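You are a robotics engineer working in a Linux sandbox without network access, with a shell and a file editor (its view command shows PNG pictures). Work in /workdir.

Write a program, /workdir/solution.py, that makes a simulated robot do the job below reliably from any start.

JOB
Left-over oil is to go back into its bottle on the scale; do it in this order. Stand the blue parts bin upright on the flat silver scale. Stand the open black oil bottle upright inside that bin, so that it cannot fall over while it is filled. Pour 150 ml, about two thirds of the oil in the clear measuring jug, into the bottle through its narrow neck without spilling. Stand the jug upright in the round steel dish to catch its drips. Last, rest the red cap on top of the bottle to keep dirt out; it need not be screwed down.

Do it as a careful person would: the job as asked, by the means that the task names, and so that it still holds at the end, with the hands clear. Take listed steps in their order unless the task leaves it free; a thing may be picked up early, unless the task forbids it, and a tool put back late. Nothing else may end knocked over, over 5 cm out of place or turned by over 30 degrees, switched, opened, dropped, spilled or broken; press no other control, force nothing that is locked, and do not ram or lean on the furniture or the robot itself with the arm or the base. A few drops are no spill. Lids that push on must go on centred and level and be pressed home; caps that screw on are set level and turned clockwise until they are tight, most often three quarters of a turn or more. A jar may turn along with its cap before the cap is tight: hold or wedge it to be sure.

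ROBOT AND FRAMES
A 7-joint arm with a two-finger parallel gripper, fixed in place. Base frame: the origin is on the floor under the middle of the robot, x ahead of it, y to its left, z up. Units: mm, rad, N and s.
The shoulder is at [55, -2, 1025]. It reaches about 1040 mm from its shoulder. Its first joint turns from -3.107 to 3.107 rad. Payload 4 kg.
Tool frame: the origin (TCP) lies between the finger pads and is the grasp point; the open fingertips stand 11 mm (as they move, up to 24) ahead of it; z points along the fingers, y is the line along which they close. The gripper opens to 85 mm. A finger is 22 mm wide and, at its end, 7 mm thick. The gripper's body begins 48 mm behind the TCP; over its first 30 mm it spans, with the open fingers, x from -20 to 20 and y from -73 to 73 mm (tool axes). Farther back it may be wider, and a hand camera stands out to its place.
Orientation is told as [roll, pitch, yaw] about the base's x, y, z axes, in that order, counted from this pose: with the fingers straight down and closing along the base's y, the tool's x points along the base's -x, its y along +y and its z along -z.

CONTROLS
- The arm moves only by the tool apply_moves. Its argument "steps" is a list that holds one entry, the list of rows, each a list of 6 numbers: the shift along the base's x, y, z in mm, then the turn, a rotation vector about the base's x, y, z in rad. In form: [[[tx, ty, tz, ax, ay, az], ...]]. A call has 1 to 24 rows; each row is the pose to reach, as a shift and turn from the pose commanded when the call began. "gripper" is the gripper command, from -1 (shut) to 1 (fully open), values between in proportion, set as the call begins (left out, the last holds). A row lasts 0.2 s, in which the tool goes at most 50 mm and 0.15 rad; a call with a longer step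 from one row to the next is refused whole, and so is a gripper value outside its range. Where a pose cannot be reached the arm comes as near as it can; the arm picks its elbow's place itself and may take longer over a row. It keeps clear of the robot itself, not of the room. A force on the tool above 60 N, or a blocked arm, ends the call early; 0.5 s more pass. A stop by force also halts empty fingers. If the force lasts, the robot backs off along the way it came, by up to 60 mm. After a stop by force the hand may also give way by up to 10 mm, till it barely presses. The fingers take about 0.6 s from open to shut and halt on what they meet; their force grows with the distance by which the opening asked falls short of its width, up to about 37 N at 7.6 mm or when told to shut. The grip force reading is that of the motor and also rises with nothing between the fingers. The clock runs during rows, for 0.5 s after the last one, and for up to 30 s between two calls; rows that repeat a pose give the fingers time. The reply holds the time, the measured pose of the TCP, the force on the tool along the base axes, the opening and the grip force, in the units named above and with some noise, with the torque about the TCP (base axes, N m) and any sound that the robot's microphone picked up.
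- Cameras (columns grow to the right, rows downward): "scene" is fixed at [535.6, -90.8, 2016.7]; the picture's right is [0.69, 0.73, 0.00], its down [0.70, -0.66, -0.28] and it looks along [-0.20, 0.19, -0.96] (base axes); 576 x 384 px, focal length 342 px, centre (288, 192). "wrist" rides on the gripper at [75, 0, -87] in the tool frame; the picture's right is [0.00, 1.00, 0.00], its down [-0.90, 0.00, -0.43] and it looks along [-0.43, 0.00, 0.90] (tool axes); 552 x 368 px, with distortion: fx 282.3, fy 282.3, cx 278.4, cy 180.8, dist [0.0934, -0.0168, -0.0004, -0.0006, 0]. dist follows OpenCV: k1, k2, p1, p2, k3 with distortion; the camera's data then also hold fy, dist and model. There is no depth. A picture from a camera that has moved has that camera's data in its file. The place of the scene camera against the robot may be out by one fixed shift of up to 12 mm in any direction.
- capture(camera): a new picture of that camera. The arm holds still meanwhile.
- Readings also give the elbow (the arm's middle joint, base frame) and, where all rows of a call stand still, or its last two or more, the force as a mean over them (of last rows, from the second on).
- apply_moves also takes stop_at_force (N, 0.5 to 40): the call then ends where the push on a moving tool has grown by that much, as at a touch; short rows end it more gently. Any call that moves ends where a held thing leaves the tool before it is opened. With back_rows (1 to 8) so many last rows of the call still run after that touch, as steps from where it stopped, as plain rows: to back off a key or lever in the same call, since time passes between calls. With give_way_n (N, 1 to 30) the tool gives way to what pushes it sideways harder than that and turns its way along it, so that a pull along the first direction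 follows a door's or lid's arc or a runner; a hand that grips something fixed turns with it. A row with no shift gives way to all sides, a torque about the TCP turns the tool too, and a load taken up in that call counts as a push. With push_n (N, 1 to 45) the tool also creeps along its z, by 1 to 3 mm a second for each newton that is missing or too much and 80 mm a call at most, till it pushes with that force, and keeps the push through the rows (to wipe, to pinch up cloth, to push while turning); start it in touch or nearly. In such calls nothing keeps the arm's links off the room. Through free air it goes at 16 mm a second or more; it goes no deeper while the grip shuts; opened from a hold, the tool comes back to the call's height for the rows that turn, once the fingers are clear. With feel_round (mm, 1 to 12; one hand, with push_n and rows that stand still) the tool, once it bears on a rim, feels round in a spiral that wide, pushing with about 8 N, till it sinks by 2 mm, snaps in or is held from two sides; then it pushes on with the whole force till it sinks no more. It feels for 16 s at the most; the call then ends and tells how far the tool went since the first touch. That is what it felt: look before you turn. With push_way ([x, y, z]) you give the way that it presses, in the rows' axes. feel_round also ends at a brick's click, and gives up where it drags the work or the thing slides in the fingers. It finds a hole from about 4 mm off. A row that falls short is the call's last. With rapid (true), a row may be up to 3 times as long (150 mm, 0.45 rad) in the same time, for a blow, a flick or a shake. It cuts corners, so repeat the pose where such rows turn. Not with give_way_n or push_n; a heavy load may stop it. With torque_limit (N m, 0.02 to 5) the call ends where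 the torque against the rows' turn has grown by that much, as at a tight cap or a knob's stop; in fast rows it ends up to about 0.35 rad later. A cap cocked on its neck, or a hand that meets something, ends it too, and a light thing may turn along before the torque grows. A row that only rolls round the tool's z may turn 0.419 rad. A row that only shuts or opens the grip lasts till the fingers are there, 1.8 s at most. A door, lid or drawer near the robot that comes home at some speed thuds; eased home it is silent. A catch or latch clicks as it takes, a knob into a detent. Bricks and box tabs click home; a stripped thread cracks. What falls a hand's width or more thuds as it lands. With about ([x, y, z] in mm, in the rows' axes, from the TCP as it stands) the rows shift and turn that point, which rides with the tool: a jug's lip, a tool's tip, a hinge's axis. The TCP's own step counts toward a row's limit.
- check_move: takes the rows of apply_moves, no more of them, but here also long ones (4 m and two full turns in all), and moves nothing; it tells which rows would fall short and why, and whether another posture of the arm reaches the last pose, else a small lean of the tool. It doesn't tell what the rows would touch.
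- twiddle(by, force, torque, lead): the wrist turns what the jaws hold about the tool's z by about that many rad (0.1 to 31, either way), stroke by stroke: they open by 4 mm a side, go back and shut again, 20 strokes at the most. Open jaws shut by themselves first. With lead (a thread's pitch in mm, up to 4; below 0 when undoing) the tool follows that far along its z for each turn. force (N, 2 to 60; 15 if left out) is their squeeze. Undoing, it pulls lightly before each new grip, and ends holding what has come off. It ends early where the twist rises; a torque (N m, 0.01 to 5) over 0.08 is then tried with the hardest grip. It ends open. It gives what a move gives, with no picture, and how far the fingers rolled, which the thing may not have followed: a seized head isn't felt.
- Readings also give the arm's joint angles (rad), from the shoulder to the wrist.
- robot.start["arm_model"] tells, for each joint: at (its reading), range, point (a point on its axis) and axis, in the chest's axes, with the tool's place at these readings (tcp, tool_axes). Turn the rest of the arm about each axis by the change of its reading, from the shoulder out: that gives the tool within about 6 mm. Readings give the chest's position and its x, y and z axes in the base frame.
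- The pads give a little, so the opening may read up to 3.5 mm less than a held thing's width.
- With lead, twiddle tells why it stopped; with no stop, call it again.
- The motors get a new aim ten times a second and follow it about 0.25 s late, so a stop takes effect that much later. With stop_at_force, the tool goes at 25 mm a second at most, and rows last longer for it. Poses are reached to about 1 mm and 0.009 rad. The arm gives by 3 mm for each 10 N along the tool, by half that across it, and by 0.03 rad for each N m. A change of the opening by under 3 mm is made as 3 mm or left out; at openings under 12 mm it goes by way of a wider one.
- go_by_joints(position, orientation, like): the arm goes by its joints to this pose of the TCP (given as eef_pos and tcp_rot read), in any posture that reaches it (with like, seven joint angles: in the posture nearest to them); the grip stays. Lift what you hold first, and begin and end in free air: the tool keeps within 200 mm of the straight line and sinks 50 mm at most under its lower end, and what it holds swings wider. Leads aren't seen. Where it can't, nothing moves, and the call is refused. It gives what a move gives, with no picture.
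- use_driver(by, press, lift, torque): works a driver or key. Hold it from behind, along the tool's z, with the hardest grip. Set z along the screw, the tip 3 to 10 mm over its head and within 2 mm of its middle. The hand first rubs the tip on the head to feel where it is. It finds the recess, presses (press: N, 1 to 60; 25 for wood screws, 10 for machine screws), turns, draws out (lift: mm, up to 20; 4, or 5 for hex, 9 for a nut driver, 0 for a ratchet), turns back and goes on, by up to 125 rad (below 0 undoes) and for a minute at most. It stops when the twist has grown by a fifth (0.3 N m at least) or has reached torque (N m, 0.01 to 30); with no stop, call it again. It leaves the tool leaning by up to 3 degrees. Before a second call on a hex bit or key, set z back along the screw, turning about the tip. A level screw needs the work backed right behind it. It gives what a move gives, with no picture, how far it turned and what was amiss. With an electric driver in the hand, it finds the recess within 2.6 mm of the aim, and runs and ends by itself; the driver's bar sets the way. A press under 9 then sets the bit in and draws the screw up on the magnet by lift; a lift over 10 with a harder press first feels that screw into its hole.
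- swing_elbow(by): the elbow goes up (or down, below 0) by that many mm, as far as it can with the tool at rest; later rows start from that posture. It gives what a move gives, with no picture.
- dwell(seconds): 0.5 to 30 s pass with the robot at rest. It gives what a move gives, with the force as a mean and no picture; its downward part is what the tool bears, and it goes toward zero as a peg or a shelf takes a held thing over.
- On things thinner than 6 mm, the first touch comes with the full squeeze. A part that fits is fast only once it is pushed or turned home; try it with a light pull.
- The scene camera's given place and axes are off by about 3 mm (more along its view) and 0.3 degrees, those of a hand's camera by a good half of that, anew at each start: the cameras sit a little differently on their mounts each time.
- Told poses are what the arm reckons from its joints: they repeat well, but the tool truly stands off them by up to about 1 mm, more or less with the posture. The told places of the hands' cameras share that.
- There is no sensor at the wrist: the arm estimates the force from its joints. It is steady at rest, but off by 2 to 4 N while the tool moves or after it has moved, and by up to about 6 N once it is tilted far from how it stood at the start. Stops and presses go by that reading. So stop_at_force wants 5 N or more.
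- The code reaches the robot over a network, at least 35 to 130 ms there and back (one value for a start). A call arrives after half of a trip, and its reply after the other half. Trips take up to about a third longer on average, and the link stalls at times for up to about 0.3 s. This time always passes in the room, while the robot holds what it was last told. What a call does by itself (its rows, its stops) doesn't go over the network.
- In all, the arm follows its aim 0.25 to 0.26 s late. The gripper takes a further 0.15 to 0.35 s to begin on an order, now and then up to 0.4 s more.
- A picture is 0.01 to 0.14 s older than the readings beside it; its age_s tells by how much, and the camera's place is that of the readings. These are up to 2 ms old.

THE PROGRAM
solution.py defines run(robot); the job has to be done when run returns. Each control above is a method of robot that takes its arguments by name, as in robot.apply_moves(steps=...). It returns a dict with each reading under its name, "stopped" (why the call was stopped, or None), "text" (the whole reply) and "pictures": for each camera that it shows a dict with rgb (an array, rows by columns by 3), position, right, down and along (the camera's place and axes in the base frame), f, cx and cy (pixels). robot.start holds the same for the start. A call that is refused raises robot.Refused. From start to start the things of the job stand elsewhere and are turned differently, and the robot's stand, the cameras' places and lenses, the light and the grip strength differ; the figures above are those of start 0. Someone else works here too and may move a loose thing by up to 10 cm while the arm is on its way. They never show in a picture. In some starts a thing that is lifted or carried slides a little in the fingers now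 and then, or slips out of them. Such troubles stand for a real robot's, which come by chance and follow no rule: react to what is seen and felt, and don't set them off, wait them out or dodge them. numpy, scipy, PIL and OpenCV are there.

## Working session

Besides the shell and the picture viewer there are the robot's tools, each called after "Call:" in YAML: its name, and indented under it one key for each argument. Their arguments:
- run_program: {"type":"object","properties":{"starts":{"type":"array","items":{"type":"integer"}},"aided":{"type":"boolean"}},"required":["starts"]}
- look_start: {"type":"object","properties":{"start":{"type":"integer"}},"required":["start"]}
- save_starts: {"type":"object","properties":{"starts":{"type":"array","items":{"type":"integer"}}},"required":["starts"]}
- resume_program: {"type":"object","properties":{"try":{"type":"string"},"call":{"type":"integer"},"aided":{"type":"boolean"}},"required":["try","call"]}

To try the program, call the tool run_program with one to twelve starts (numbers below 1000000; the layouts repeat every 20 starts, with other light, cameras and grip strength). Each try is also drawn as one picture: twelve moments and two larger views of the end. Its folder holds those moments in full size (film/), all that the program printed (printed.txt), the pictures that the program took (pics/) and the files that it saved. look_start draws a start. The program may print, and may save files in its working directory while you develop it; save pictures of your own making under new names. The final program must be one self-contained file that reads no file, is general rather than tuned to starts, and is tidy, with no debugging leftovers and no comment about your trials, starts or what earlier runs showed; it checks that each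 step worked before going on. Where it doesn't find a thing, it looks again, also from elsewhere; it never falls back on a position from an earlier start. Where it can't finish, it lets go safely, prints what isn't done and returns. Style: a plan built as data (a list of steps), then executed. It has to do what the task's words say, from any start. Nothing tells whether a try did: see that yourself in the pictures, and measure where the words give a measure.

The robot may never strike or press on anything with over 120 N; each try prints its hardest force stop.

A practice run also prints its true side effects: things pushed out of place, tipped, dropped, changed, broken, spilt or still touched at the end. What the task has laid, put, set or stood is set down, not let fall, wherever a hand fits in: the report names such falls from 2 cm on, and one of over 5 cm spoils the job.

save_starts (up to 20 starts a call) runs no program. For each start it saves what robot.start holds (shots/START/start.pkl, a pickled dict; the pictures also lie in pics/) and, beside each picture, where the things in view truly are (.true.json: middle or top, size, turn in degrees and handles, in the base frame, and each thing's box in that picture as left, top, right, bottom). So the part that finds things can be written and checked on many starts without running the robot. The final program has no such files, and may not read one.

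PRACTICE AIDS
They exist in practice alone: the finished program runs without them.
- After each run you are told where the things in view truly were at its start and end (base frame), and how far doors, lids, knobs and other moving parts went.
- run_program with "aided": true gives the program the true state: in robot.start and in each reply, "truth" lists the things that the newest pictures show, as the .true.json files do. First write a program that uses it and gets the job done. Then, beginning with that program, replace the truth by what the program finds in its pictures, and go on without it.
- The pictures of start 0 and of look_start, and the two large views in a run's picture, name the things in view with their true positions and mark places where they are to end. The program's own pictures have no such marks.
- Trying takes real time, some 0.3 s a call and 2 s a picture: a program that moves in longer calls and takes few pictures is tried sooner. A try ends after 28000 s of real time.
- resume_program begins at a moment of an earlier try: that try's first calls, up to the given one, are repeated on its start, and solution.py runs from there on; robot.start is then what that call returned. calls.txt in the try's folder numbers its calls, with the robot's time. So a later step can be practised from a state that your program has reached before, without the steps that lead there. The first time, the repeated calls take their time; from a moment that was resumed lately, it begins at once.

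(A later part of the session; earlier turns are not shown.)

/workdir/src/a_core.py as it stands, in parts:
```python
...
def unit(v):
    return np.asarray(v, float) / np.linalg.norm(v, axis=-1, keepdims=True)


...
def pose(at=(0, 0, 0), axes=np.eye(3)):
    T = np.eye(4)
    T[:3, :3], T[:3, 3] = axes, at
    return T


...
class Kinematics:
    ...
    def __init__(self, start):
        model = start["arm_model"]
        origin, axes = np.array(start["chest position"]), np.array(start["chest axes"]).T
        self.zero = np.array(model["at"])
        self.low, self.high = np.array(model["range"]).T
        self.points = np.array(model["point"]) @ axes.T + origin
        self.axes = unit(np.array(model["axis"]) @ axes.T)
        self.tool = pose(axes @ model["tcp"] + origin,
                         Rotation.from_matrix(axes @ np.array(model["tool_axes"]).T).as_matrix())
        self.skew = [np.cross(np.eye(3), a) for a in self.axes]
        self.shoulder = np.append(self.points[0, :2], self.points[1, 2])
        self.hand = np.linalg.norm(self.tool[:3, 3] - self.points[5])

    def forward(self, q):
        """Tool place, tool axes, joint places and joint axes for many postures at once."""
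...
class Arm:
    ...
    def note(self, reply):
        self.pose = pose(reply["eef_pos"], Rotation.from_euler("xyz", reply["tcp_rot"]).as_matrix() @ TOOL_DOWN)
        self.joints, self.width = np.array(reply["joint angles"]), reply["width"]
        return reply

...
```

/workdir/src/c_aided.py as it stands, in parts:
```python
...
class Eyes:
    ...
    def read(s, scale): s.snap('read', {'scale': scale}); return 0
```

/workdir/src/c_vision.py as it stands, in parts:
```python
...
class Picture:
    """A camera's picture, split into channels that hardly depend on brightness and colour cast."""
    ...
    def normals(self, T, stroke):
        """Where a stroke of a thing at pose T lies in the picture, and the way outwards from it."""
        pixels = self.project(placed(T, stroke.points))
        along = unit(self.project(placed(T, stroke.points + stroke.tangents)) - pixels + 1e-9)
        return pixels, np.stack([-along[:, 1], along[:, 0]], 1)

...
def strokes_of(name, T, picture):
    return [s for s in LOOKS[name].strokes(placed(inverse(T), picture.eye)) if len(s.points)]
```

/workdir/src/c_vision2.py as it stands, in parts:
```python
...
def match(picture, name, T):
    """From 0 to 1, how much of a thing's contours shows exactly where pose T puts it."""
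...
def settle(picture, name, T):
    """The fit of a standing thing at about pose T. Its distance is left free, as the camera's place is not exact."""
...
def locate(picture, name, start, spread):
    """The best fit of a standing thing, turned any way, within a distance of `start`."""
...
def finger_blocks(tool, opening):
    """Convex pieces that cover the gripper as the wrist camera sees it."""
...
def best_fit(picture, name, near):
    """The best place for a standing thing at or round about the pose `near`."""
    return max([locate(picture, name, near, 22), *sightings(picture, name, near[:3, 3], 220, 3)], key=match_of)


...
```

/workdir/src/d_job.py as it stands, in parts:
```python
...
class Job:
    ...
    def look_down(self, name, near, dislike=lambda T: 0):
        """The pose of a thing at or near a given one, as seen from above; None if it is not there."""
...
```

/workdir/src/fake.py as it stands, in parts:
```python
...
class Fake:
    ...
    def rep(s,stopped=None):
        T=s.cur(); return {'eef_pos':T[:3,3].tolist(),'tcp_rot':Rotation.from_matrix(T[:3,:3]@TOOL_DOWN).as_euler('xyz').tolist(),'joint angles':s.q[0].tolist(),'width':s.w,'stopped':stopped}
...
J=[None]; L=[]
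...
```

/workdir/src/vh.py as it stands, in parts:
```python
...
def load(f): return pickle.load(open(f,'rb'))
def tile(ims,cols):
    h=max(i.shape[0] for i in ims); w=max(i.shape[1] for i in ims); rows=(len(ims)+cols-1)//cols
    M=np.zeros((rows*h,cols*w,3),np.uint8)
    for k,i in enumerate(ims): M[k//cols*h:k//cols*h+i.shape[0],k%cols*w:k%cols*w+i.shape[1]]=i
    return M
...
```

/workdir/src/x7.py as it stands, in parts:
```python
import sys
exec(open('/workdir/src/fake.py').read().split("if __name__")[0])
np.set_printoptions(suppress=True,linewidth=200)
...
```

```bash
cd /workdir/src; cat c_ocr.py z_dev.py fake.py vh.py x3.py; ls ../runs | tail -12
```

```text
# ---------------------------------------------------------------- reading the display

# Bold sans-serif signs as the path of a pen (x, y, x, y, ...), in hundredths of the type size.
SIGNS = {
    "0": (28, 5, 16, 9, 11, 23, 11, 46, 16, 60, 28, 64, 39, 59, 45, 46, 45, 24, 39, 10, 28, 5),
    "1": (12, 54, 30, 65, 30, 5, 14, 5, 45, 6),
    "2": (11, 55, 15, 61, 28, 64, 40, 60, 44, 48, 39, 38, 16, 18, 8, 6, 45, 5),
    "3": (10, 55, 17, 62, 29, 65, 40, 61, 45, 51, 37, 37, 26, 35, 39, 32, 47, 20, 41, 7, 28, 4, 15, 7, 9, 15),
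    "4": (40, 3, 40, 64, 34, 63, 4, 21, 49, 19),
    "5": (43, 66, 12, 66, 12, 37, 21, 40, 31, 42, 44, 36, 48, 23, 40, 8, 28, 6, 16, 7, 10, 15),
    "6": (44, 58, 38, 62, 28, 64, 16, 58, 10, 44, 9, 25, 16, 8, 30, 3, 42, 9, 48, 23, 40, 34, 29, 38, 19, 37, 12, 27),
    "7": (9, 63, 47, 62, 33, 39, 24, 20, 21, 4),
    "8": (27, 35, 16, 40, 10, 52, 16, 62, 28, 65, 40, 62, 45, 52, 37, 38, 26, 36, 17, 35, 8, 19, 15, 7, 28, 4, 41, 7, 47, 20, 38, 34, 29, 37),
    "9": (11, 12, 18, 6, 28, 4, 40, 10, 45, 24, 45, 44, 40, 60, 26, 65, 14, 61, 9, 46, 14, 33, 26, 30, 38, 32, 44, 42),
    "g": (46, 38, 38, 46, 25, 49, 14, 43, 10, 28, 15, 10, 25, 5, 38, 8, 47, 17, 48, 48, 49, 1, 43, -13, 28, -16, 14, -11),
}
PEN, DIGIT_PITCH, SPACE_PITCH = 12, 55.6, 27.8
TEXT_WIDTH = 51.0     # on the display, in mm
TYPE_SIZE = 50        # in pixels, as the text is drawn to be compared


def drawn_sign(sign, blur):
    sheet = np.zeros((104, 64), np.uint8)
    path = np.reshape(SIGNS[sign], (-1, 2)) * (1, -1) + (4, 78)
    cv2.polylines(sheet, [path], False, 255, PEN)
    sheet = cv2.GaussianBlur(sheet.astype(np.float32), (0, 0), blur)
    return cv2.resize(sheet[8:] if sign == "g" else sheet[2:86], None, fx=0.5, fy=0.5, interpolation=cv2.INTER_AREA)


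def ink_on_display(picture, scale, size):
    """The dark strokes on and round the display, seen square on, for a type size in mm."""
    across, up = np.arange(-38, 38, size / TYPE_SIZE), np.arange(19, -19, -size / TYPE_SIZE)
    pixels = picture.project(placed(scale, DISPLAY + across[:, None] * X + up[:, None, None] * Y))
    grey = cv2.remap(picture.rgb.mean(2), pixels.astype(np.float32), None, cv2.INTER_CUBIC)
    paper = cv2.morphologyEx(cv2.GaussianBlur(grey, (0, 0), 1.5), cv2.MORPH_CLOSE, np.ones((17, 17)))
    return 1 - grey / np.maximum(paper, 10)


def reading(picture, scale, digits, blur):
    """(fit, lead over the next best digit, grams) on the assumption that the display shows so many digits."""
    size = TEXT_WIDTH / (digits * DIGIT_PITCH + SPACE_PITCH + 61) * 100
    ink = ink_on_display(picture, scale, size)
    fits = {sign: cv2.dilate(cv2.matchTemplate(ink, drawn_sign(sign, blur), cv2.TM_CCOEFF_NORMED), np.ones((1, 3)))
            for sign in SIGNS}
    starts = [round(k * DIGIT_PITCH / 2) for k in range(digits)] + [round((digits * DIGIT_PITCH + SPACE_PITCH) / 2)]
    rows, columns = fits["g"].shape[0] - 3, fits["g"].shape[1] - starts[-1]
    cells = np.array([[fits[str(d)][:rows, x:x + columns] for d in range(10)] for x in starts[:-1]])
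    total = cells.max(1).sum(0) + fits["g"][3:, starts[-1]:]
    row, column = np.unravel_index(total.argmax(), total.shape)
    cells = cells[..., row, column]
    ranked = np.sort(cells, 1)
    lead = (1 - ranked[:, -2]) / (1 - ranked[:, -1])
    return ranked[:, -1].min(), lead.min(), int("".join(map(str, cells.argmax(1))))


def grams_shown(picture, scale):
    """The number on the scale's display, or None where it is not plain."""
    fit, lead, grams = max(reading(picture, scale, digits, blur) for digits in (3, 4) for blur in (2, 3.5, 5))
    return grams if fit > 0.8 and lead > 1.5 else None


# ======== development only
import pickle, time as _time
np.set_printoptions(suppress=True, linewidth=200)
NAMES = {'bin': 'parts bin', 'bottle': 'motor oil bottle', 'jug': 'measuring jug', 'cap': 'lid', 'scale': 'kitchen scale', 'dish': 'steel parts dish'}
def log(*a):
    with open('log.txt', 'a') as f: print(*a, file=f)
def true_poses(truth):
    raw = {t['name']: t for t in truth or []}; out = {}
    for k, n in NAMES.items():
        if n in raw:
            t = raw[n]; T = standing(t['centre'][0], t['centre'][1], t['foot_top_z'][0], math.radians(t['yaw']))
            out[k] = T @ pose((-14, 0, 0)) if k == 'jug' else T
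    if 'scale' not in out and 'kitchen scale pan' in raw:
        t = raw['kitchen scale pan']; out['scale'] = standing(*t['top'][:2], 860, math.radians(t['yaw'])) @ pose((0, -18, 0))
    if 'dish' not in out and 'dish' in raw: out['dish'] = standing(*raw['dish']['top'][:2], 860, 0)
    return out
class Dev: n = 0; T = {}; job = None; label = 'x'; raw = {}; touched = set(); clock = 0
def _wrap(cls, name, before=None, after=None):
    f = getattr(cls, name)
    def g(s, *a, **k):
        if before: before(s, *a)
        r = f(s, *a, **k)
        if after: after(s, r, *a)
        return r
    setattr(cls, name, g)
def _capture(s, camera):
    rep = s.robot.capture(camera=camera); Dev.n += 1; j = Dev.job; now = true_poses(rep.get('truth')); Dev.raw = {t['name']: t for t in rep.get('truth') or []}
    if j.held: Dev.touched.add(j.held)
    for k, T in now.items():
        if k in Dev.T and k not in Dev.touched and level_distance(T, Dev.T[k]) > 5: log('MOVED', Dev.n, Dev.label, k, (T - Dev.T[k])[:3, 3].round(0), round(math.degrees(yaw_of(T) - yaw_of(Dev.T[k]))), 'tcp', s.pose[:3, 3].round(0), 'at', T[:3, 3].round(0), 't', rep.get('clock'))
    Dev.T.update(now)
    pickle.dump(dict(pic=rep['pictures'][camera], pose=s.pose, joints=s.joints, width=s.width, truth=rep.get('truth'), all=dict(Dev.T), scene=dict(j.things), held=j.held, grip=j.grip), open(f'p{Dev.n:02d}_{Dev.label}{"_s" if camera == "scene" else ""}.pkl', 'wb'))
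    return rep['pictures'][camera]
Arm.capture = _capture
def _err(name, T):
    if name not in Dev.T: return ''
    G = Dev.T[name]; p = LOOKS[name].period or 1e-9
    return f"{(T - G)[:3, 3].round(1)} {math.degrees((yaw_of(T) - yaw_of(G) + p / 2) % p - p / 2):.1f}"
def _label(l): Dev.label = l
def _init(s, r, robot): Dev.job = s; Dev.T = true_poses(robot.start.get('truth'))
_wrap(Job, '__init__', after=_init)
_wrap(Job, 'survey', lambda s, *a: _label('survey'))
_wrap(Job, 'look_down', lambda s, n, *a: _label('find_' + n), lambda s, r, n, *a: log('look', Dev.n, n, r is not None, Dev.m, r is not None and _err(n, r), 'LEAN' if r is not None and r[2, 2] < .999 else ''))
_wrap(Job, 'pinpoint', after=lambda s, r, n: log('pinpoint', n, _err(n, s.things[n])))
_wrap(Job, 'check_place', lambda s, n: _label('near_' + n), lambda s, r, n: log('near', Dev.n, n, Dev.m))
_wrap(Job, 'keep_track', lambda s: _label('track'), lambda s, r: r and log('TRACK', Dev.n, [(n, _err(n, s.things[n])) for n in r]))
_wrap(Job, 'weigh', lambda s: _label('read'), lambda s, r: log('weigh', r, s.tilt and round(math.degrees(s.tilt), 1) or ''))
_wrap(Job, 'lower', after=lambda s, r, *a: log('touch', s.held, round(r, 1)))
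_wrap(Job, 'let_go', lambda s, *a: s.held and log('RECOVER', s.held, s.arm.width, s.arm.pose[:3, 3].round(0)))
_best_fit, _best_stance, _reading = best_fit, best_stance, grams_shown
def best_fit(*a): r = _best_fit(*a); Dev.m = round(float(r.match), 2); return r
def best_stance(*a): r = _best_stance(*a); Dev.m = round(float(r.match), 2); return r
def grams_shown(p, S):
    r = max(reading(p, S, d, b) for d in (3, 4) for b in (2, 3.5, 5)); log('ocr', Dev.n, round(float(r[0]), 2), round(float(r[1]), 2), r[2]); return _reading(p, S)
def _pouring(s, seconds):
    if not Dev.raw: return
    _label('pour'); s.capture('scene'); j = Dev.job; t = Dev.raw.get(NAMES['jug'])
    if t: log('pouring', (placed(inverse(j.carried()), t['centre']) - [14, 0, 72.5]).round(0), t['tilt'])
_wrap(Arm, 'wait', after=lambda s, r, sec: _pouring(s, sec))
# kinematic stand-in for the robot, to try the planner offline
import contextlib, io, sys, pickle, json, time, math, numpy as np, os
os.chdir('/tmp')
exec(''.join(open('/workdir/src/'+f).read() for f in ('a_core.py','b_things.py','c_vision.py','c_vision2.py','c_ocr.py','d_job.py')))
exec(open('/workdir/src/z_dev.py').read().split('class Dev')[0])
class Fake:
    class Refused(Exception): pass
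    def __init__(s,n,move=None):
        s.start=pickle.load(open(f'/workdir/shots/{n}/start.pkl','rb')); s.T=true_poses(json.load(open(f'/workdir/shots/{n}/pics/000_scene.true.json'))['things'])
        if move: move(s.T)
        s.K=Kinematics(s.start); s.q=np.array([s.start['joint angles']]); s.w=85; s.t=0; s.worst=0; s.room=1e3; s.swing=0
    def cur(s): at,R,_,_=s.K.forward(s.q); return pose(at[0],R[0])
    def rep(s,stopped=None):
        T=s.cur(); return {'eef_pos':T[:3,3].tolist(),'tcp_rot':Rotation.from_matrix(T[:3,:3]@TOOL_DOWN).as_euler('xyz').tolist(),'joint angles':s.q[0].tolist(),'width':s.w,'stopped':stopped}
    def apply_moves(s,steps,gripper=None,stop_at_force=None):
        A=s.cur(); s.t+=.5+.2*len(steps[0]); prev=np.zeros(6); assert len(steps[0])<=24
        if gripper is not None: s.w=(gripper+1)*42.5
        for r in steps[0]:
            r=np.array(r); assert np.linalg.norm((r-prev)[:3])<=50 and np.linalg.norm(Rotation.from_matrix(turn(r[3:],1)@turn(prev[3:],1).T).as_rotvec())<=.15,(r,prev); prev=r
            s.q,c=s.K.track(s.q,pose(A[:3,3]+r[:3],turn(r[3:],1)@A[:3,:3])[None],4); s.worst=max(s.worst,c[0])
            if stop_at_force==6 and r[2]<-44: return s.rep('touch')
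        return s.rep()
    def go_by_joints(s,position,orientation,like):
        q=s.q+np.linspace(0,1,30)[:,None]*(np.array(like)-s.q); at,R,pts,_=s.K.forward(q); b=hand_balls(s.w)
        P=np.einsum('pij,bj->pbi',R,b[:,:3])+at[:,None]; s.room=min(s.room,(gap(P,{k:v for k,v in J[0].things.items()})-b[:,3]).min()); s.swing+=np.abs(q[-1]-q[0]).max(); dip=min(at[0,2],at[-1,2])-at[:,2].min(); off=np.linalg.norm(np.cross(at-at[0],unit(at[-1]-at[0]+1e-6)),axis=1).max()
        if dip>50: L.append((f'JUMP dip{dip:.0f} off{off:.0f} dq{np.abs(q[-1]-q[0]).max():.1f}',5,0))
        s.q=np.array([like]); s.t+=7; return s.rep()
    def dwell(s,seconds): s.t+=seconds; return s.rep()
J=[None]; L=[]
Job.holding=lambda s:True
Job.wrist_picture=Job.scene_picture=lambda s:None
def _sv(s,_): J[0]=s; s.things.update(s.arm.robot.T); s.homes=dict(s.things)
Job.survey=_sv; Job.check_place=lambda s,n:None; Job.keep_track=lambda s:[]
PLAN[0]=PLAN[0]._replace(do=_sv)
best_stance=lambda p,n,near,l: Fit(1,near)
grams_shown=lambda p,S: 342 if not J[0].weights else 881+(0 if J[0].tilt is None else round(195-np.interp(J[0].tilt,TILTS,OIL_HELD)))
_ch=Job.cheapest
def ch(s,options,what,any_posture=False):
    b,p=_ch(s,options,what,any_posture)
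    if 0: T=b.route[-1]; e=placed(inverse(s.things['scale']),placed(T,CAMERA_AT))-DISPLAY; L.append((f'EYE{e.round()} up{(T@inverse(s.grip))[2,:3].round(1)}',9,0))
    L.append((what,round(b.cost,1),round(s.arm.model.rate([b.route],s.arm.joints,any_posture)[0][0],1))); return b,p
Job.cheapest=ch
if __name__=='__main__':
  for n in map(int,sys.argv[1:]):
    L.clear(); f=Fake(n); t=time.time(); 
    with contextlib.redirect_stdout(io.StringIO()) as o: run(f)
    if 'All steps' not in o.getvalue() or 'Could' in o.getvalue(): print(o.getvalue())
    print(n,'sim',round(f.t),'cpu',round(time.time()-t),'worst',round(f.worst,1),'room',round(f.room),'swing',round(f.swing),' '.join(f"{a[0].replace('the ','').replace('look at ','L.')}:{a[1]}+{a[2]}" for a in L if a[1]+a[2]>4),flush=True)
# vision harness
import sys, glob, pickle, json, time
exec(''.join(open('/workdir/src/'+f).read() for f in ('a_core.py','b_things.py','c_aided.py')))
exec(open('/workdir/src/c_vision.py').read())
try: exec(open('/workdir/src/c_vision2.py').read())
except FileNotFoundError: pass
exec(open('/workdir/src/c_ocr.py').read())
log=lambda *a:None
def load(f): return pickle.load(open(f,'rb'))
def tile(ims,cols):
    h=max(i.shape[0] for i in ims); w=max(i.shape[1] for i in ims); rows=(len(ims)+cols-1)//cols
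    M=np.zeros((rows*h,cols*w,3),np.uint8)
    for k,i in enumerate(ims): M[k//cols*h:k//cols*h+i.shape[0],k%cols*w:k%cols*w+i.shape[1]]=i
    return M
def overlay(P,name,T,size=460,label='',T2=None):
    S=strokes_of(name,T,P); px=np.vstack([P.normals(T,s)[0] for s in S]); px=np.clip(px,0,np.array(P.rgb.shape[1::-1]))
    c=(px.min(0)+px.max(0))/2; k=size/((px.max(0)-px.min(0)).max()*1.12+12)
    M=np.array([[k,0,size/2-k*c[0]],[0,k,size/2-k*c[1]]])
    im=np.clip(cv2.warpAffine((P.rgb*(0.6+0.4*P.open[...,None]))[:,:,::-1],M,(size,size),flags=cv2.INTER_CUBIC),0,255).astype(np.uint8).copy()
    for TT,col in((T,(0,255,0)),(T2,(255,0,255))):
      if TT is not None:
        for s in strokes_of(name,TT,P):
            p,n=P.normals(TT,s); p=p*k+M[:,2]
            for a,b in zip(p,n):
                if abs(a).max()<5000: cv2.circle(im,tuple(np.round(a*8).astype(int).tolist()),8,col,-1,cv2.LINE_AA,3)
    cv2.putText(im,label,(3,12),0,0.42,(0,255,255),1); return im
exec(open('/workdir/src/vh.py').read())
ims=[]
for f in sys.argv[2:]:
    d=load(f); im=np.ascontiguousarray(d['pic']['rgb'][:,:,::-1]); cv2.putText(im,f.split('start')[-1],(3,14),0,0.5,(0,255,255),1); ims.append(im)
cv2.imwrite('/tmp/m.png',tile(ims,int(sys.argv[1])))
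023_start112
023_start113
023_start122
023_start123
024_start108
024_start109
024_start112
024_start114
024_start115
024_start117
024_start119
024_start120
```

```bash
cd /workdir/runs; for n in 109 112; do echo "=== $n"; cat 024_start$n/printed.txt | head -20; cat 024_start$n/log.txt | head -20; cut -c1-400 024_start$n/calls.txt | head -30; done
```

```text
=== 109
Could not yet stand the bin on the scale: it found no way there; nothing moved.
Could not yet stand the bin on the scale: it found no way there; nothing moved.
Could not yet stand the bin on the scale: it found no way there; nothing moved.
Could not yet stand the bin on the scale: it found no way there; nothing moved.
Could not yet stand the bin on the scale: it found no way there; nothing moved.
Could not yet stand the bin on the scale: it found no way there; nothing moved.
Poured 0 ml by the scale.
Not done: stand the bin on the scale; stand the bottle in the bin; pour 150 ml of oil into the bottle; stand the jug in the dish; rest the cap on the bottle.
look 3 scale True 0.9 [-0.8 -0.1  0. ] -0.0 
look 4 scale True 0.89 [0.  0.8 0. ] -0.0 
pinpoint scale [-0.4  0.3  0. ] -0.0
look 5 bin True 0.74 [-0.2  0.2  0. ] 0.2 
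look 7 scale True 0.89 [-0.7 -0.6  0. ] -0.0 
look 8 scale True 0.89 [0.3 0.9 0. ] 0.0 
pinpoint scale [ 0. -0.  0.] -0.0
look 9 bin True 0.83 [0.2 0.2 0. ] 0.2 
look 11 scale True 0.89 [-0.2 -0.1  0. ] -0.1 
look 12 scale True 0.91 [0.7 1.  0. ] -0.0 
pinpoint scale [0.4 0.3 0. ] -0.1
look 13 bin True 0.84 [-0.3 -0.1  0. ] 0.5 
look 15 scale True 0.89 [0.1 0.1 0. ] -0.1 
look 16 scale True 0.91 [0.3 1.  0. ] -0.0 
pinpoint scale [0.3 0.5 0. ] -0.1
look 17 bin True 0.82 [0.3 0.9 0. ] 0.2 
look 19 scale True 0.89 [-0.4 -0.8  0. ] -0.0 
look 20 scale True 0.91 [0.3 0.6 0. ] -0.1 
pinpoint scale [ 0.1 -0.2  0. ] -0.0
look 21 bin True 0.83 [-0.2 -0.1  0. ] 0.2 
1 0.1 s capture
2 9.2 s capture
3 13.2 s apply_moves
4 18.4 s go_by_joints
5 19.6 s apply_moves
6 19.6 s capture
7 21.1 s apply_moves
8 31.4 s go_by_joints
9 32.6 s apply_moves
10 32.6 s capture
11 34.3 s apply_moves
12 45.8 s go_by_joints
13 46.9 s apply_moves
14 47.0 s capture
15 48.5 s apply_moves
16 48.7 s capture
17 55.5 s go_by_joints
18 56.7 s apply_moves
19 56.7 s capture
20 58.2 s apply_moves
21 68.1 s go_by_joints
22 69.2 s apply_moves
23 69.3 s capture
24 71.2 s apply_moves
25 82.7 s go_by_joints
26 83.9 s apply_moves
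27 83.9 s capture
28 85.6 s apply_moves
29 85.8 s capture
30 92.7 s go_by_joints
=== 112
Could not yet stand the bin on the scale: it found no way there; nothing moved.
Could not yet stand the bin on the scale: it found no way there; nothing moved.
Could not yet stand the bin on the scale: it found no way there; nothing moved.
Could not yet stand the bin on the scale: it found no way there; nothing moved.
Could not yet stand the bin on the scale: it found no way there; nothing moved.
Could not yet stand the bin on the scale: it found no way there; nothing moved.
Poured 0 ml by the scale.
Not done: stand the bin on the scale; stand the bottle in the bin; pour 150 ml of oil into the bottle; stand the jug in the dish; rest the cap on the bottle.
look 3 scale True 0.88 [-1.1  3.3  0. ] -0.0 
look 4 scale True 0.89 [-1.2  3.6  0. ] 0.1 
pinpoint scale [-1.1  3.5  0. ] -0.0
look 5 bin True 0.75 [-3.3  0.9  0. ] 0.2 
look 7 scale True 0.89 [-1.1  2.9  0. ] -0.0 
look 8 scale True 0.89 [-1.4  3.8  0. ] 0.1 
pinpoint scale [-1.1  3.4  0. ] -0.0
look 9 bin True 0.76 [-3.1  1.3  0. ] 0.2 
look 11 scale True 0.88 [-1.5  3.   0. ] -0.0 
look 12 scale True 0.89 [-1.4  3.8  0. ] 0.1 
pinpoint scale [-1.4  3.4  0. ] -0.0
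look 13 bin True 0.76 [-2.8  1.4  0. ] 0.2 
look 15 scale True 0.88 [-1.2  3.2  0. ] -0.0 
look 16 scale True 0.89 [-1.5  3.7  0. ] 0.1 
pinpoint scale [-1.3  3.5  0. ] -0.0
look 17 bin True 0.77 [-2.9  1.5  0. ] 0.2 
look 19 scale True 0.87 [-1.2  3.1  0. ] -0.1 
look 20 scale True 0.88 [-1.4  3.6  0. ] 0.1 
pinpoint scale [-1.2  3.4  0. ] -0.1
look 21 bin True 0.76 [-2.3  1.4  0. ] 0.1 
1 0.1 s capture
2 10.0 s capture
3 13.7 s apply_moves
4 24.4 s go_by_joints
5 25.6 s apply_moves
6 25.7 s capture
7 27.2 s apply_moves
8 36.1 s go_by_joints
9 37.3 s apply_moves
10 37.3 s capture
11 39.0 s apply_moves
12 46.5 s go_by_joints
13 47.8 s apply_moves
14 47.9 s capture
15 49.4 s apply_moves
16 49.6 s capture
17 54.9 s go_by_joints
18 56.1 s apply_moves
19 56.1 s capture
20 57.6 s apply_moves
21 66.8 s go_by_joints
22 68.0 s apply_moves
23 68.0 s capture
24 69.5 s apply_moves
25 77.2 s go_by_joints
26 78.4 s apply_moves
27 78.5 s capture
28 80.0 s apply_moves
29 80.3 s capture
30 85.8 s go_by_joints
```

```bash
cd /workdir/runs; for n in 114 117 108; do echo "=== $n"; cat 024_start$n/printed.txt | head -20; cat 024_start$n/log.txt | tr '\n' ';' | sed 's/  */ /g'; echo; done
```

```text
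=== 114
Could not yet pour 150 ml of oil into the bottle: the jug is no longer where it was.
Could not yet pour 150 ml of oil into the bottle: the jug is no longer where it was.
Could not yet pour 150 ml of oil into the bottle: the jug is no longer where it was.
Could not yet pour 150 ml of oil into the bottle: the jug is no longer where it was.
Could not yet pour 150 ml of oil into the bottle: the jug is no longer where it was.
Could not yet pour 150 ml of oil into the bottle: the jug is no longer where it was.
Poured 0 ml by the scale.
Not done: pour 150 ml of oil into the bottle; stand the jug in the dish; rest the cap on the bottle.
look 4 jug True 0.77 [-0.5 3.7 0. ] -0.3 ;look 6 scale True 0.87 [-3.1 1.8 0. ] -0.1 ;look 7 scale True 0.87 [2.5 2.6 0. ] -0.1 ;pinpoint scale [-0.1 0.6 0. ] -0.1;look 8 bin True 0.76 [-2.6 3.6 0. ] 0.1 ;look 9 bin True 0.66 [2.1 2.6 0. ] 0.0 ;pinpoint bin [-0.8 0.8 0. ] 0.1;near 10 bin 0.6;touch bin 1.3;look 12 bin True 0.65 [-2.7 1.9 0. ] -0.2 ;ocr 13 0.95 4.58 342;weigh 342 ;look 15 bin True 0.68 [-2.3 3.5 0. ] -0.2 ;look 16 bin True 0.67 [2.6 0.9 0. ] -0.1 ;pinpoint bin [-0.6 0.8 0. ] -0.2;look 17 bottle True 0.7 [3.8 0.7 0. ] 0.3 ;look 18 bottle True 0.66 [-1.6 3.1 0. ] 0.4 ;pinpoint bottle [0.4 0.4 0. ] 0.3;near 19 bottle 0.77;touch bottle 1.4;look 21 bottle True 0.55 [2.4 3.9 0. ] -0.4 ;ocr 22 0.92 2.94 881;weigh 881 ;look 24 bottle True 0.61 [-2.5 2.2 0. ] -0.4 ;look 25 bottle True 0.56 [3.9 2.7 0. ] -0.6 ;pinpoint bottle [0.9 0.6 0. ] -0.4;look 26 dish True 0.77 [3. 0.2 0. ] 0.0 ;look 27 dish True 0.79 [-0.3 2.8 0. ] 0.0 ;pinpoint dish [ 0. -0.1 0. ] 0.0;look 28 jug True 0.77 [-0.5 3.7 0. ] -0.3 ;look 29 jug True 0.81 [ 2.5 -0.7 0. ] -0.2 ;pinpoint jug [-0.3 0.7 0. ] -0.3;near 30 jug 0.43;look 33 bottle True 0.58 [-1.9 2.2 0. ]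 -0.4 ;look 34 bottle True 0.57 [3.6 2.9 0. ] -0.6 ;pinpoint bottle [1.1 0.9 0. ] -0.4;look 35 dish True 0.77 [3.1 0.5 0. ] 0.0 ;look 36 dish True 0.82 [-0.7 3.2 0. ] 0.0 ;pinpoint dish [-0.2 -0.1 0. ] 0.0;look 37 jug True 0.76 [-0.3 3.9 0. ] -0.3 ;look 38 jug True 0.8 [ 2.4 -1.9 0. ] -0.3 ;pinpoint jug [-0.6 0.2 0. ] -0.3;look 41 bottle True 0.58 [-2.4 2.3 0. ] -0.4 ;look 42 bottle True 0.57 [3.4 3. 0. ] -0.5 ;pinpoint bottle [0.7 1. 0. ] -0.4;look 43 dish True 0.77 [3.1 0.4 0. ] 0.0 ;look 44 dish True 0.81 [-0.3 3. 0. ] 0.0 ;pinpoint dish [ 0.1 -0. 0. ] 0.0;look 45 jug True 0.77 [-0.5 3.8 0. ] -0.3 ;look 46 jug True 0.8 [ 2.5 -0.6 0. ] -0.3 ;pinpoint jug [-0.3 0.8 0. ] -0.3;near 47 jug 0.43;look 50 bottle True 0.56 [-1.8 2.3 0. ] -0.4 ;look 51 bottle True 0.57 [3.7 2.9 0. ] -0.6 ;pinpoint bottle [1.1 1. 0. ] -0.4;look 52 dish True 0.78 [3.1 0.4 0. ] 0.0 ;look 53 dish True 0.79 [-0.4 3. 0. ] 0.0 ;pinpoint dish [ 0. -0.1 0. ] 0.0;look 54 jug True 0.77 [-0.6 3.8 0. ] -0.3 ;look 55 jug True 0.8 [ 2.5 -0.7 0. ] -0.3 ;pinpoint jug [-0.3 0.7 0. ] -0.3;near 56 jug 0.4;look 59 bottle True 0.59 [-1.9 1.9 0. ] -0.4 ;look 60 bottle True 0.59 [3.5 2.7 0. ] -0.6 ;pinpoint bottle [1.1 0.8 0. ] -0.4;look 61 dish True 0.76 [3. 0.3 0. ] 0.0 ;look 62 dish True 0.8 [-0.7 2.9 0. ] 0.0 ;pinpoint dish [-0.1 -0.2 0. ] 0.0;look 63 jug True 0.75 [-0.5 3.6 0. ] -0.3 ;look 64 jug True 0.8 [ 2.4 -0.6 0. ] -0.3 ;pinpoint jug [-0.3 0.6 0. ] -0.3;near 65 jug 0.41;look 68 bottle True 0.54 [-1.7 2.1 0. ] -0.4 ;look 69 bottle True 0.56 [3.6 2.9 0. ] -0.6 ;pinpoint bottle [1.2 1. 0. ] -0.4;look 70 dish True 0.78 [2.8 0.3 0. ] 0.0 ;look 71 dish True 0.78 [-0.4 3.2 0. ] 0.0 ;pinpoint dish [-0.3 0.1 0. ] 0.0;look 72 jug True 0.76 [-0.5 3.8 0. ] -0.3 ;look 73 jug True 0.8 [ 2.6 -0.7 0. ] -0.2 ;pinpoint jug [-0.2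 0.6 0. ] -0.3;near 74 jug 0.4;
=== 117
Could not yet stand the jug in the dish: the jug is no longer where it was.
Could not yet stand the jug in the dish: the jug is no longer where it was.
Could not yet stand the jug in the dish: the jug is no longer where it was.
Could not yet stand the jug in the dish: the jug is no longer where it was.
Could not yet stand the jug in the dish: the jug is no longer where it was.
Could not yet stand the jug in the dish: the jug is no longer where it was.
Poured 149 ml by the scale.
Not done: stand the jug in the dish; rest the cap on the bottle.
look 3 scale True 0.88 [-1.5 0.8 0. ] -0.1 ;look 4 scale True 0.86 [ 3.5 -0.1 0. ] -0.1 ;pinpoint scale [ 0.7 -1. 0. ] -0.1;look 5 bin True 0.65 [2.2 1.7 0. ] 0.2 ;look 6 bin True 0.66 [-2.2 -0.1 0. ] 0.1 ;pinpoint bin [ 0.5 -0.5 0. ] 0.2;near 7 bin 0.52;touch bin 1.0;look 9 bin True 0.67 [-2.4 1.1 0. ] -0.1 ;ocr 10 0.94 4.15 342;weigh 342 ;look 12 bin True 0.69 [-1.2 2.4 0. ] -0.1 ;look 13 bin True 0.69 [ 2.1 -0.6 0. ] -0.0 ;pinpoint bin [-0.4 -0.1 0. ] -0.1;look 14 bottle True 0.72 [ 3.2 -1. 0. ] 0.1 ;look 15 bottle True 0.69 [-0.5 1.7 0. ] 0.2 ;pinpoint bottle [ 0.6 -0.7 0. ] 0.1;near 16 bottle 0.73;touch bottle 1.2;look 18 bottle True 0.48 [0.8 1. 0. ] -0.3 ;ocr 19 0.94 2.98 881;weigh 881 ;look 21 bottle True 0.56 [-0.3 1.3 0. ] -0.3 ;look 22 bottle True 0.5 [ 3.4 -1.3 0. ] -0.5 ;pinpoint bottle [ 0.8 -1.1 0. ] -0.3;look 23 dish True 0.75 [ 3.1 -1.3 0. ] -0.0 ;look 24 dish True 0.84 [2.3 1. 0. ] -0.0 ;pinpoint dish [ 0.8 -0.9 0. ] -0.0;look 25 jug True 0.75 [0.6 2.3 0. ] -0.1 ;look 26 jug True 0.77 [ 3.1 -0.2 0. ] -0.3 ;pinpoint jug [ 0.6 -0.2 0. ] -0.1;near 27 jug 0.33;near 28 jug 0.25;touch jug 5.6;pouring [-0. -3. 0.] 69;touch jug 0.5;ocr 30 0.6 1.11 939;ocr 31 0.88 1.91 939;weigh 939 69.0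;touch jug 5.7;pouring [-1. -2. -2.] 76;touch jug 9.0;ocr 33 0.95 4.78 1017;weigh 1017 76.6;RECOVER jug 9.6 [ 711. -219. 1235.];touch jug 12.8;look 35 dish True 0.72 [ 2.9 -1.2 0. ] -0.0 ;look 36 dish True 0.81 [2.1 1.1 0. ] -0.0 ;pinpoint dish [ 2.5 -0.1 0. ] -0.0;look 37 jug True 0.48 [0.9 2.2 0. ] -0.6 ;look 38 jug True 0.5 [ 3.2 -0.6 0. ] -0.7 ;pinpoint jug [ 0.6 -0.4 0. ] -0.6;near 39 jug 0.31;look 42 dish True 0.8 [2.9 0.4 0. ] -0.0 ;look 43 dish True 0.83 [2.1 1.4 0. ] -0.0 ;pinpoint dish [2.5 0.9 0. ] -0.0;look 44 jug True 0.48 [0.7 2.2 0. ] -0.5 ;look 45 jug True 0.51 [ 3.3 -0.5 0. ] -0.8 ;pinpoint jug [ 0.7 -0.5 0. ] -0.5;near 46 jug 0.31;look 49 dish True 0.81 [2.8 0.1 0. ] -0.0 ;look 50 dish True 0.82 [2.3 1.2 0. ] -0.0 ;pinpoint dish [2.5 0.6 0. ] -0.0;look 51 jug True 0.49 [1. 2.3 0. ] -0.6 ;look 52 jug True 0.5 [ 3.2 -0.5 0. ] -0.7 ;pinpoint jug [ 0.7 -0.2 0. ] -0.6;near 53 jug 0.31;look 56 dish True 0.8 [2.7 0.1 0. ] -0.0 ;look 57 dish True 0.82 [1.9 1.2 0. ] -0.0 ;pinpoint dish [2.3 0.7 0. ] -0.0;look 58 jug True 0.5 [0.8 2.3 0. ] -0.6 ;look 59 jug True 0.5 [ 3.3 -0.5 0. ] -0.7 ;pinpoint jug [ 0.6 -0.3 0. ] -0.6;near 60 jug 0.29;look 63 dish True 0.81 [2.9 0.1 0. ] -0.0 ;look 64 dish True 0.67 [0.9 2. 0. ] -0.0 ;pinpoint dish [ 0.3 -0.6 0. ] -0.0;look 65 jug True 0.49 [1. 2.4 0. ] -0.6 ;look 66 jug True 0.5 [ 3.5 -0.4 0. ] -0.7 ;pinpoint jug [ 0.8 -0.3 0. ] -0.6;near 67 jug 0.3;look 70 dish True 0.79 [2.9 0. 0. ] -0.0 ;look 71 dish True 0.82 [2.3 1.2 0. ] -0.0 ;pinpoint dish [2.6 0.6 0. ] -0.0;look 72 jug True 0.51 [1. 2. 0.] -0.6 ;look 73 jug True 0.5 [ 3.3 -0.6 0. ] -0.7 ;pinpoint jug [ 0.9 -0.4 0. ] -0.6;near 74 jug 0.28;
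=== 108
Could not yet rest the cap on the bottle: did not find the bottle.
Poured 157 ml by the scale.
All steps are done.
look 3 scale True 0.88 [ 2.6 -0.1 0. ] -0.1 ;look 4 scale True 0.89 [-2.1 -0.3 0. ] -0.1 ;pinpoint scale [0.2 0.4 0. ] -0.1;look 5 bin True 0.78 [ 1.7 -1.1 0. ] 0.1 ;look 6 bin True 0.68 [-1.6 -2.3 0. ] 0.1 ;pinpoint bin [-0.3 -0.7 0. ] 0.1;near 7 bin 0.6;touch bin 1.4;look 9 bin True 0.65 [ 0.6 -0. 0. ] -0.0 ;ocr 10 0.94 4.17 342;weigh 342 ;look 12 bin True 0.67 [ 0.2 -1. 0. ] -0.0 ;look 13 bin True 0.63 [-2.9 -0.7 0. ] -0.1 ;pinpoint bin [-1.3 0. 0. ] -0.0;look 14 bottle True 0.64 [-1.4 1.1 0. ] 0.2 ;look 15 bottle True 0.7 [ 0.7 -1. 0. ] 0.1 ;pinpoint bottle [0.2 0.7 0. ] 0.2;near 16 bottle 0.75;touch bottle 1.7;look 18 bottle True 0.59 [ 0.5 -1.4 0. ] 0.4 ;ocr 19 0.93 2.56 881;weigh 881 ;look 21 bottle True 0.54 [ 1.5 -1.6 0. ] 0.4 ;look 22 bottle True 0.59 [-0.9 -0.9 0. ] 0.4 ;pinpoint bottle [ 0.5 -0.6 0. ] 0.4;look 23 dish True 0.77 [-1.6 -0.6 0. ] 0.0 ;look 24 dish True 0.77 [-0.2 -1.9 0. ] 0.0 ;pinpoint dish [ 0.2 -0. 0. ] 0.0;look 25 jug True 0.76 [-0.7 -1. 0. ] -0.2 ;look 26 jug True 0.75 [-1.8 1.4 0. ] -0.4 ;pinpoint jug [-0. 0.8 0. ] -0.2;near 27 jug 0.35;near 28 jug 0.28;touch jug 3.3;pouring [-1. -5. -2.] 69;touch jug 7.4;ocr 30 0.91 3.13 944;weigh 944 69.0;touch jug 17.1;RECOVER jug 9.7 [ 590. 270. 1243.];touch jug 0.2;look 32 bottle True 0.53 [ 2. -0.5 0. ] -0.5 ;look 33 bottle True 0.64 [-1.1 -0.8 0. ] -0.6 ;pinpoint bottle [ 0.4 -0.2 0. ] -0.5;look 34 dish True 0.76 [-1.6 -0.3 0. ] 0.0 ;look 35 dish True 0.76 [-0.1 -2.1 0. ] 0.0 ;pinpoint dish [0.6 0.1 0. ] 0.0;look 36 jug True 0.7 [-0.8 -1.2 0. ] 0.1 ;look 37 jug True 0.7 [-1.2 1.6 0. ] -0.0 ;pinpoint jug [-0.2 0.3 0. ] 0.1;near 38 jug 0.31;near 39 jug 0.2;touch jug -0.2;pouring [-0.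 1. 0.] 75;touch jug 0.1;ocr 41 0.93 2.84 1008;weigh 1008 76.0;touch jug 1.4;pouring [-1. -3. -2.] 77;touch jug 2.3;ocr 43 0.93 5.86 1024;weigh 1024 77.2;near 44 dish 0.54;touch jug 6.1;look 46 jug True 0.5 [-0.4 0.5 0. ] -0.5 ;look 48 bottle False 0.3 False ;look 62 bottle True 0.56 [ 1.6 -1.5 0. ] 0.4 ;look 63 bottle True 0.61 [-1.1 -0.8 0. ] 0.4 ;pinpoint bottle [ 0.4 -0.4 0. ] 0.4;look 64 cap True 0.96 [-2. -0.4 0. ] 0.0 ;look 65 cap True 0.94 [ 1.9 -0.7 0. ] 0.0 ;pinpoint cap [0. 0.5 0. ] 0.0;near 66 cap 0.96;near 67 cap 0.82;touch cap 16.6;touch cap 0.2;look 69 cap True 0.96 [ 1.2 -1. 0.6] -0.0 ;
```

```bash
cd /workdir/src; export OMP_NUM_THREADS=1; cat > x8.py <<'E'
exec(open('/workdir/src/vh.py').read())
ims=[]
for f in sys.argv[2:]:
    d=load(f); name=f.split('_')[-1][:-4]; hid=finger_blocks(d['pose'],d['width'])
    P=Picture(d['pic'],hid); T=d['scene'][name]; G=d['all'][name]
    a=settle(P,name,T); b=best_fit(P,name,T); c=locate(P,name,T,20)
    print(f.split('start')[-1],'settle',round(a.match,2),(a.pose-T)[:3,3].round(0),'best',round(b.match,2),(b.pose-T)[:3,3].round(0),'loc',round(c.match,2),(c.pose-T)[:3,3].round(0),'raw',round(match(P,name,T),2),'true',round(match(P,name,G),2),(G-T)[:3,3].round(1))
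    im=np.ascontiguousarray(d['pic']['rgb'][:,:,::-1])
    for s in strokes_of(name,T,P):
        for p in P.normals(T,s)[0]:
            if abs(p).max()<3000: cv2.circle(im,tuple(np.round(p).astype(int).tolist()),1,(0,255,0),-1)
    cv2.putText(im,f.split('start')[-1],(3,14),0,0.5,(0,255,255),1); ims.append(im)
cv2.imwrite('/tmp/m.png',tile(ims,int(sys.argv[1])))
E
R=../runs/024_start; ls ${R}108 | sed -n 44,66p | tr '\n' ' '; python3 x8.py 3 ${R}114/p30_near_jug.pkl ${R}114/p31_near_jug.pkl ${R}114/p39_near_jug.pkl ${R}117/p39_near_jug.pkl ${R}117/p40_near_jug.pkl ${R}108/p48_find_bottle.pkl
```

```text
p40_pour_s.pkl p41_read.pkl p42_pour_s.pkl p43_read.pkl p44_near_dish.pkl p45_track_s.pkl p46_find_jug.pkl p47_track_s.pkl p48_find_bottle.pkl p49_find_bottle_s.pkl p50_find_bottle.pkl p51_find_bottle_s.pkl p52_find_bottle.pkl p53_find_bottle_s.pkl p54_find_bottle.pkl p55_find_bottle_s.pkl p56_find_bottle.pkl p57_find_bottle_s.pkl p58_find_bottle.pkl p59_find_bottle_s.pkl p60_find_bottle.pkl p61_track_s.pkl p62_find_bottle.pkl 114/p30_near_jug.pkl settle 0.4 [2. 7. 0.] best 0.43 [2. 7. 0.] loc 0.43 [2. 7. 0.] raw 0.04 true 0.05 [ 0.3 -0.7  0. ]
114/p31_near_jug.pkl settle 0.1 [2. 1. 0.] best 0.24 [1. 9. 0.] loc 0.24 [1. 9. 0.] raw 0.03 true 0.05 [ 0.3 -0.7  0. ]
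114/p39_near_jug.pkl settle 0.13 [1. 3. 0.] best 0.4 [2. 8. 0.] loc 0.4 [2. 8. 0.] raw 0.04 true 0.05 [ 0.6 -0.2  0. ]
117/p39_near_jug.pkl settle 0.33 [-2.  1.  0.] best 0.31 [-2.  2.  0.] loc 0.3 [-3.  2.  0.] raw 0.16 true 0.16 [-0.6  0.4  0. ]
117/p40_near_jug.pkl settle 0.17 [-1.  3.  0.] best 0.21 [-2.  2.  0.] loc 0.21 [-2.  2.  0.] raw 0.13 true 0.13 [-0.6  0.4  0. ]
108/p48_find_bottle.pkl settle 0.3 [ 0. -2.  0.] best 0.11 [ 1. -3.  0.] loc 0.11 [ 1. -3.  0.] raw 0.15 true 0.11 [-0.4  0.2  0. ]
```

View /tmp/m.png

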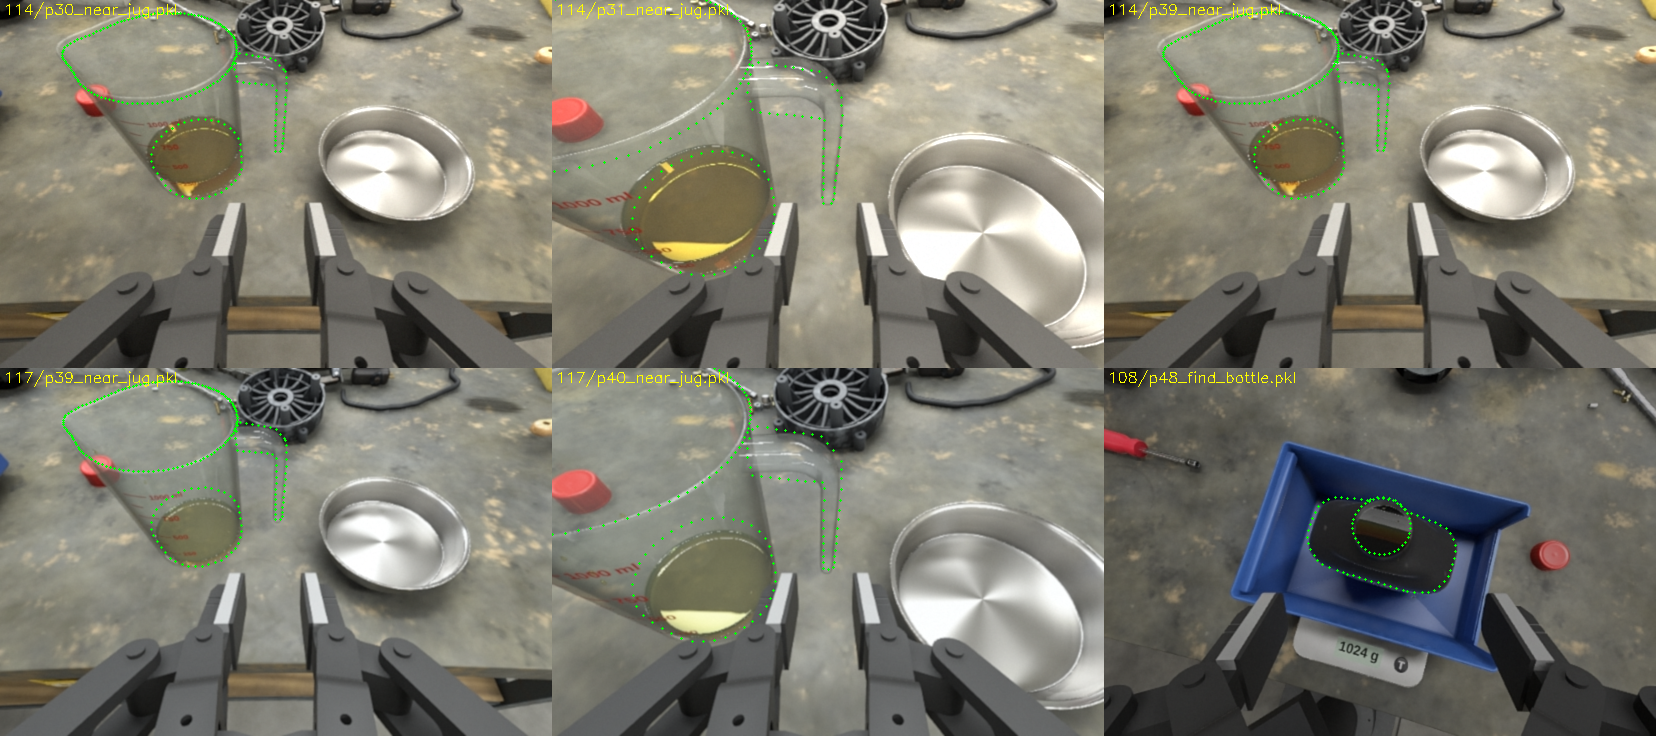

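```bash
cd /workdir/src; export OMP_NUM_THREADS=1; cat > x9.py <<'E'
import sys; a=sys.argv[1:]; sys.argv=['x']
exec(open('/workdir/src/fake.py').read().split("if __name__")[0])
np.set_printoptions(suppress=True,linewidth=200,precision=2)
for run_,n,f in (('024_start109',9,'p05_find_bin'),('024_start109',9,'p09_find_bin'),('024_start112',12,'p05_find_bin'),('024_start112',12,'p09_find_bin')):
    d=pickle.load(open(f'/workdir/runs/{run_}/{f}.pkl','rb')); F=Fake(n); F.q=d['joints'][None]; j=Job(F); J[0]=j; j.arm.note(F.rep()); j.things=dict(d['scene'])
    print(run_,'shoulder',j.arm.model.shoulder,'bin',j.things['bin'][:3,3],'at',j.arm.pose[:3,3],j.arm.joints, 'range',j.arm.model.low,j.arm.model.high)
    g=F.go_by_joints
    def gb(position,orientation,like):
        q=F.q+np.linspace(0,1,30)[:,None]*(np.array(like)-F.q); at,R,pts,_=F.K.forward(q); off=np.linalg.norm(np.cross(at-at[0],unit(at[-1]-at[0]+1e-6)),axis=1).max()
        print('  from',at[0],F.q[0],'to',np.array(position),np.array(like),'off',round(off),'dip',round(min(at[0,2],at[-1,2])-at[:,2].min())); return g(position,orientation,like)
    F.go_by_joints=gb; side=j.arm.pose[:3,1]
    j.look_down('bin',j.things['bin'],lambda T: 10 * max(0, 0.4 + T[:3, 1] @ side))
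E
python3 x9.py
```

```text
024_start109 shoulder [  59.9    0.  1024.9] bin [103.13 423.31 860.  ] at [ 139.56  403.45 1143.47] [ 0.55  0.25 -0.76  1.39 -0.17  1.48  1.35] range [-3.05 -2.2  -3.05  0.03 -3.05 -2.04 -3.05] [3.05 2.2  3.05 2.53 3.05 2.04 3.05]
  from [ 139.56  403.45 1195.  ] [ 0.57  0.26 -0.76  1.21 -0.16  1.64  1.3 ] to [  21.84  423.31 1195.  ] [-0.53 -0.73 -1.57  1.03 -0.19  1.81 -1.22] off 122 dip 0
024_start109 shoulder [  59.9    0.  1024.9] bin [105.83 417.16 860.  ] at [ 141.56  396.59 1142.07] [ 0.55  0.24 -0.73  1.4  -0.18  1.49  1.38] range [-3.05 -2.2  -3.05  0.03 -3.05 -2.04 -3.05] [3.05 2.2  3.05 2.53 3.05 2.04 3.05]
  from [ 141.56  396.59 1195.  ] [ 0.57  0.24 -0.73  1.22 -0.18  1.65  1.32] to [  24.53  417.16 1195.  ] [-0.51 -0.74 -1.51  1.06 -0.22  1.81 -1.19] off 118 dip 0
024_start112 shoulder [  60.2   -0.1 1024.8] bin [ 98.85 494.53 860.  ] at [ 119.13  458.91 1143.01] [ 0.41  0.41 -1.32  1.4   0.26  1.31  0.43] range [-3.05 -2.2  -3.05  0.03 -3.05 -2.04 -3.05] [3.05 2.2  3.05 2.53 3.05 2.04 3.05]
  from [ 119.13  458.91 1195.  ] [ 0.47  0.4  -1.31  1.22  0.26  1.48  0.42] to [ -13.69  429.56 1195.  ] [-0.09 -0.86 -1.25  1.4  -0.24  1.34 -0.83] off 77 dip 0
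024_start112 shoulder [  60.2   -0.1 1024.8] bin [102.68 488.92 860.  ] at [ 124.1   452.73 1142.42] [ 0.38  0.41 -1.34  1.41  0.26  1.31  0.44] range [-3.05 -2.2  -3.05  0.03 -3.05 -2.04 -3.05] [3.05 2.2  3.05 2.53 3.05 2.04 3.05]
  from [ 124.1   452.73 1195.  ] [ 0.43  0.4  -1.33  1.23  0.25  1.48  0.43] to [  -9.86  423.94 1195.  ] [-0.08 -0.86 -1.23  1.42 -0.25  1.34 -0.81] off 69 dip 0
```

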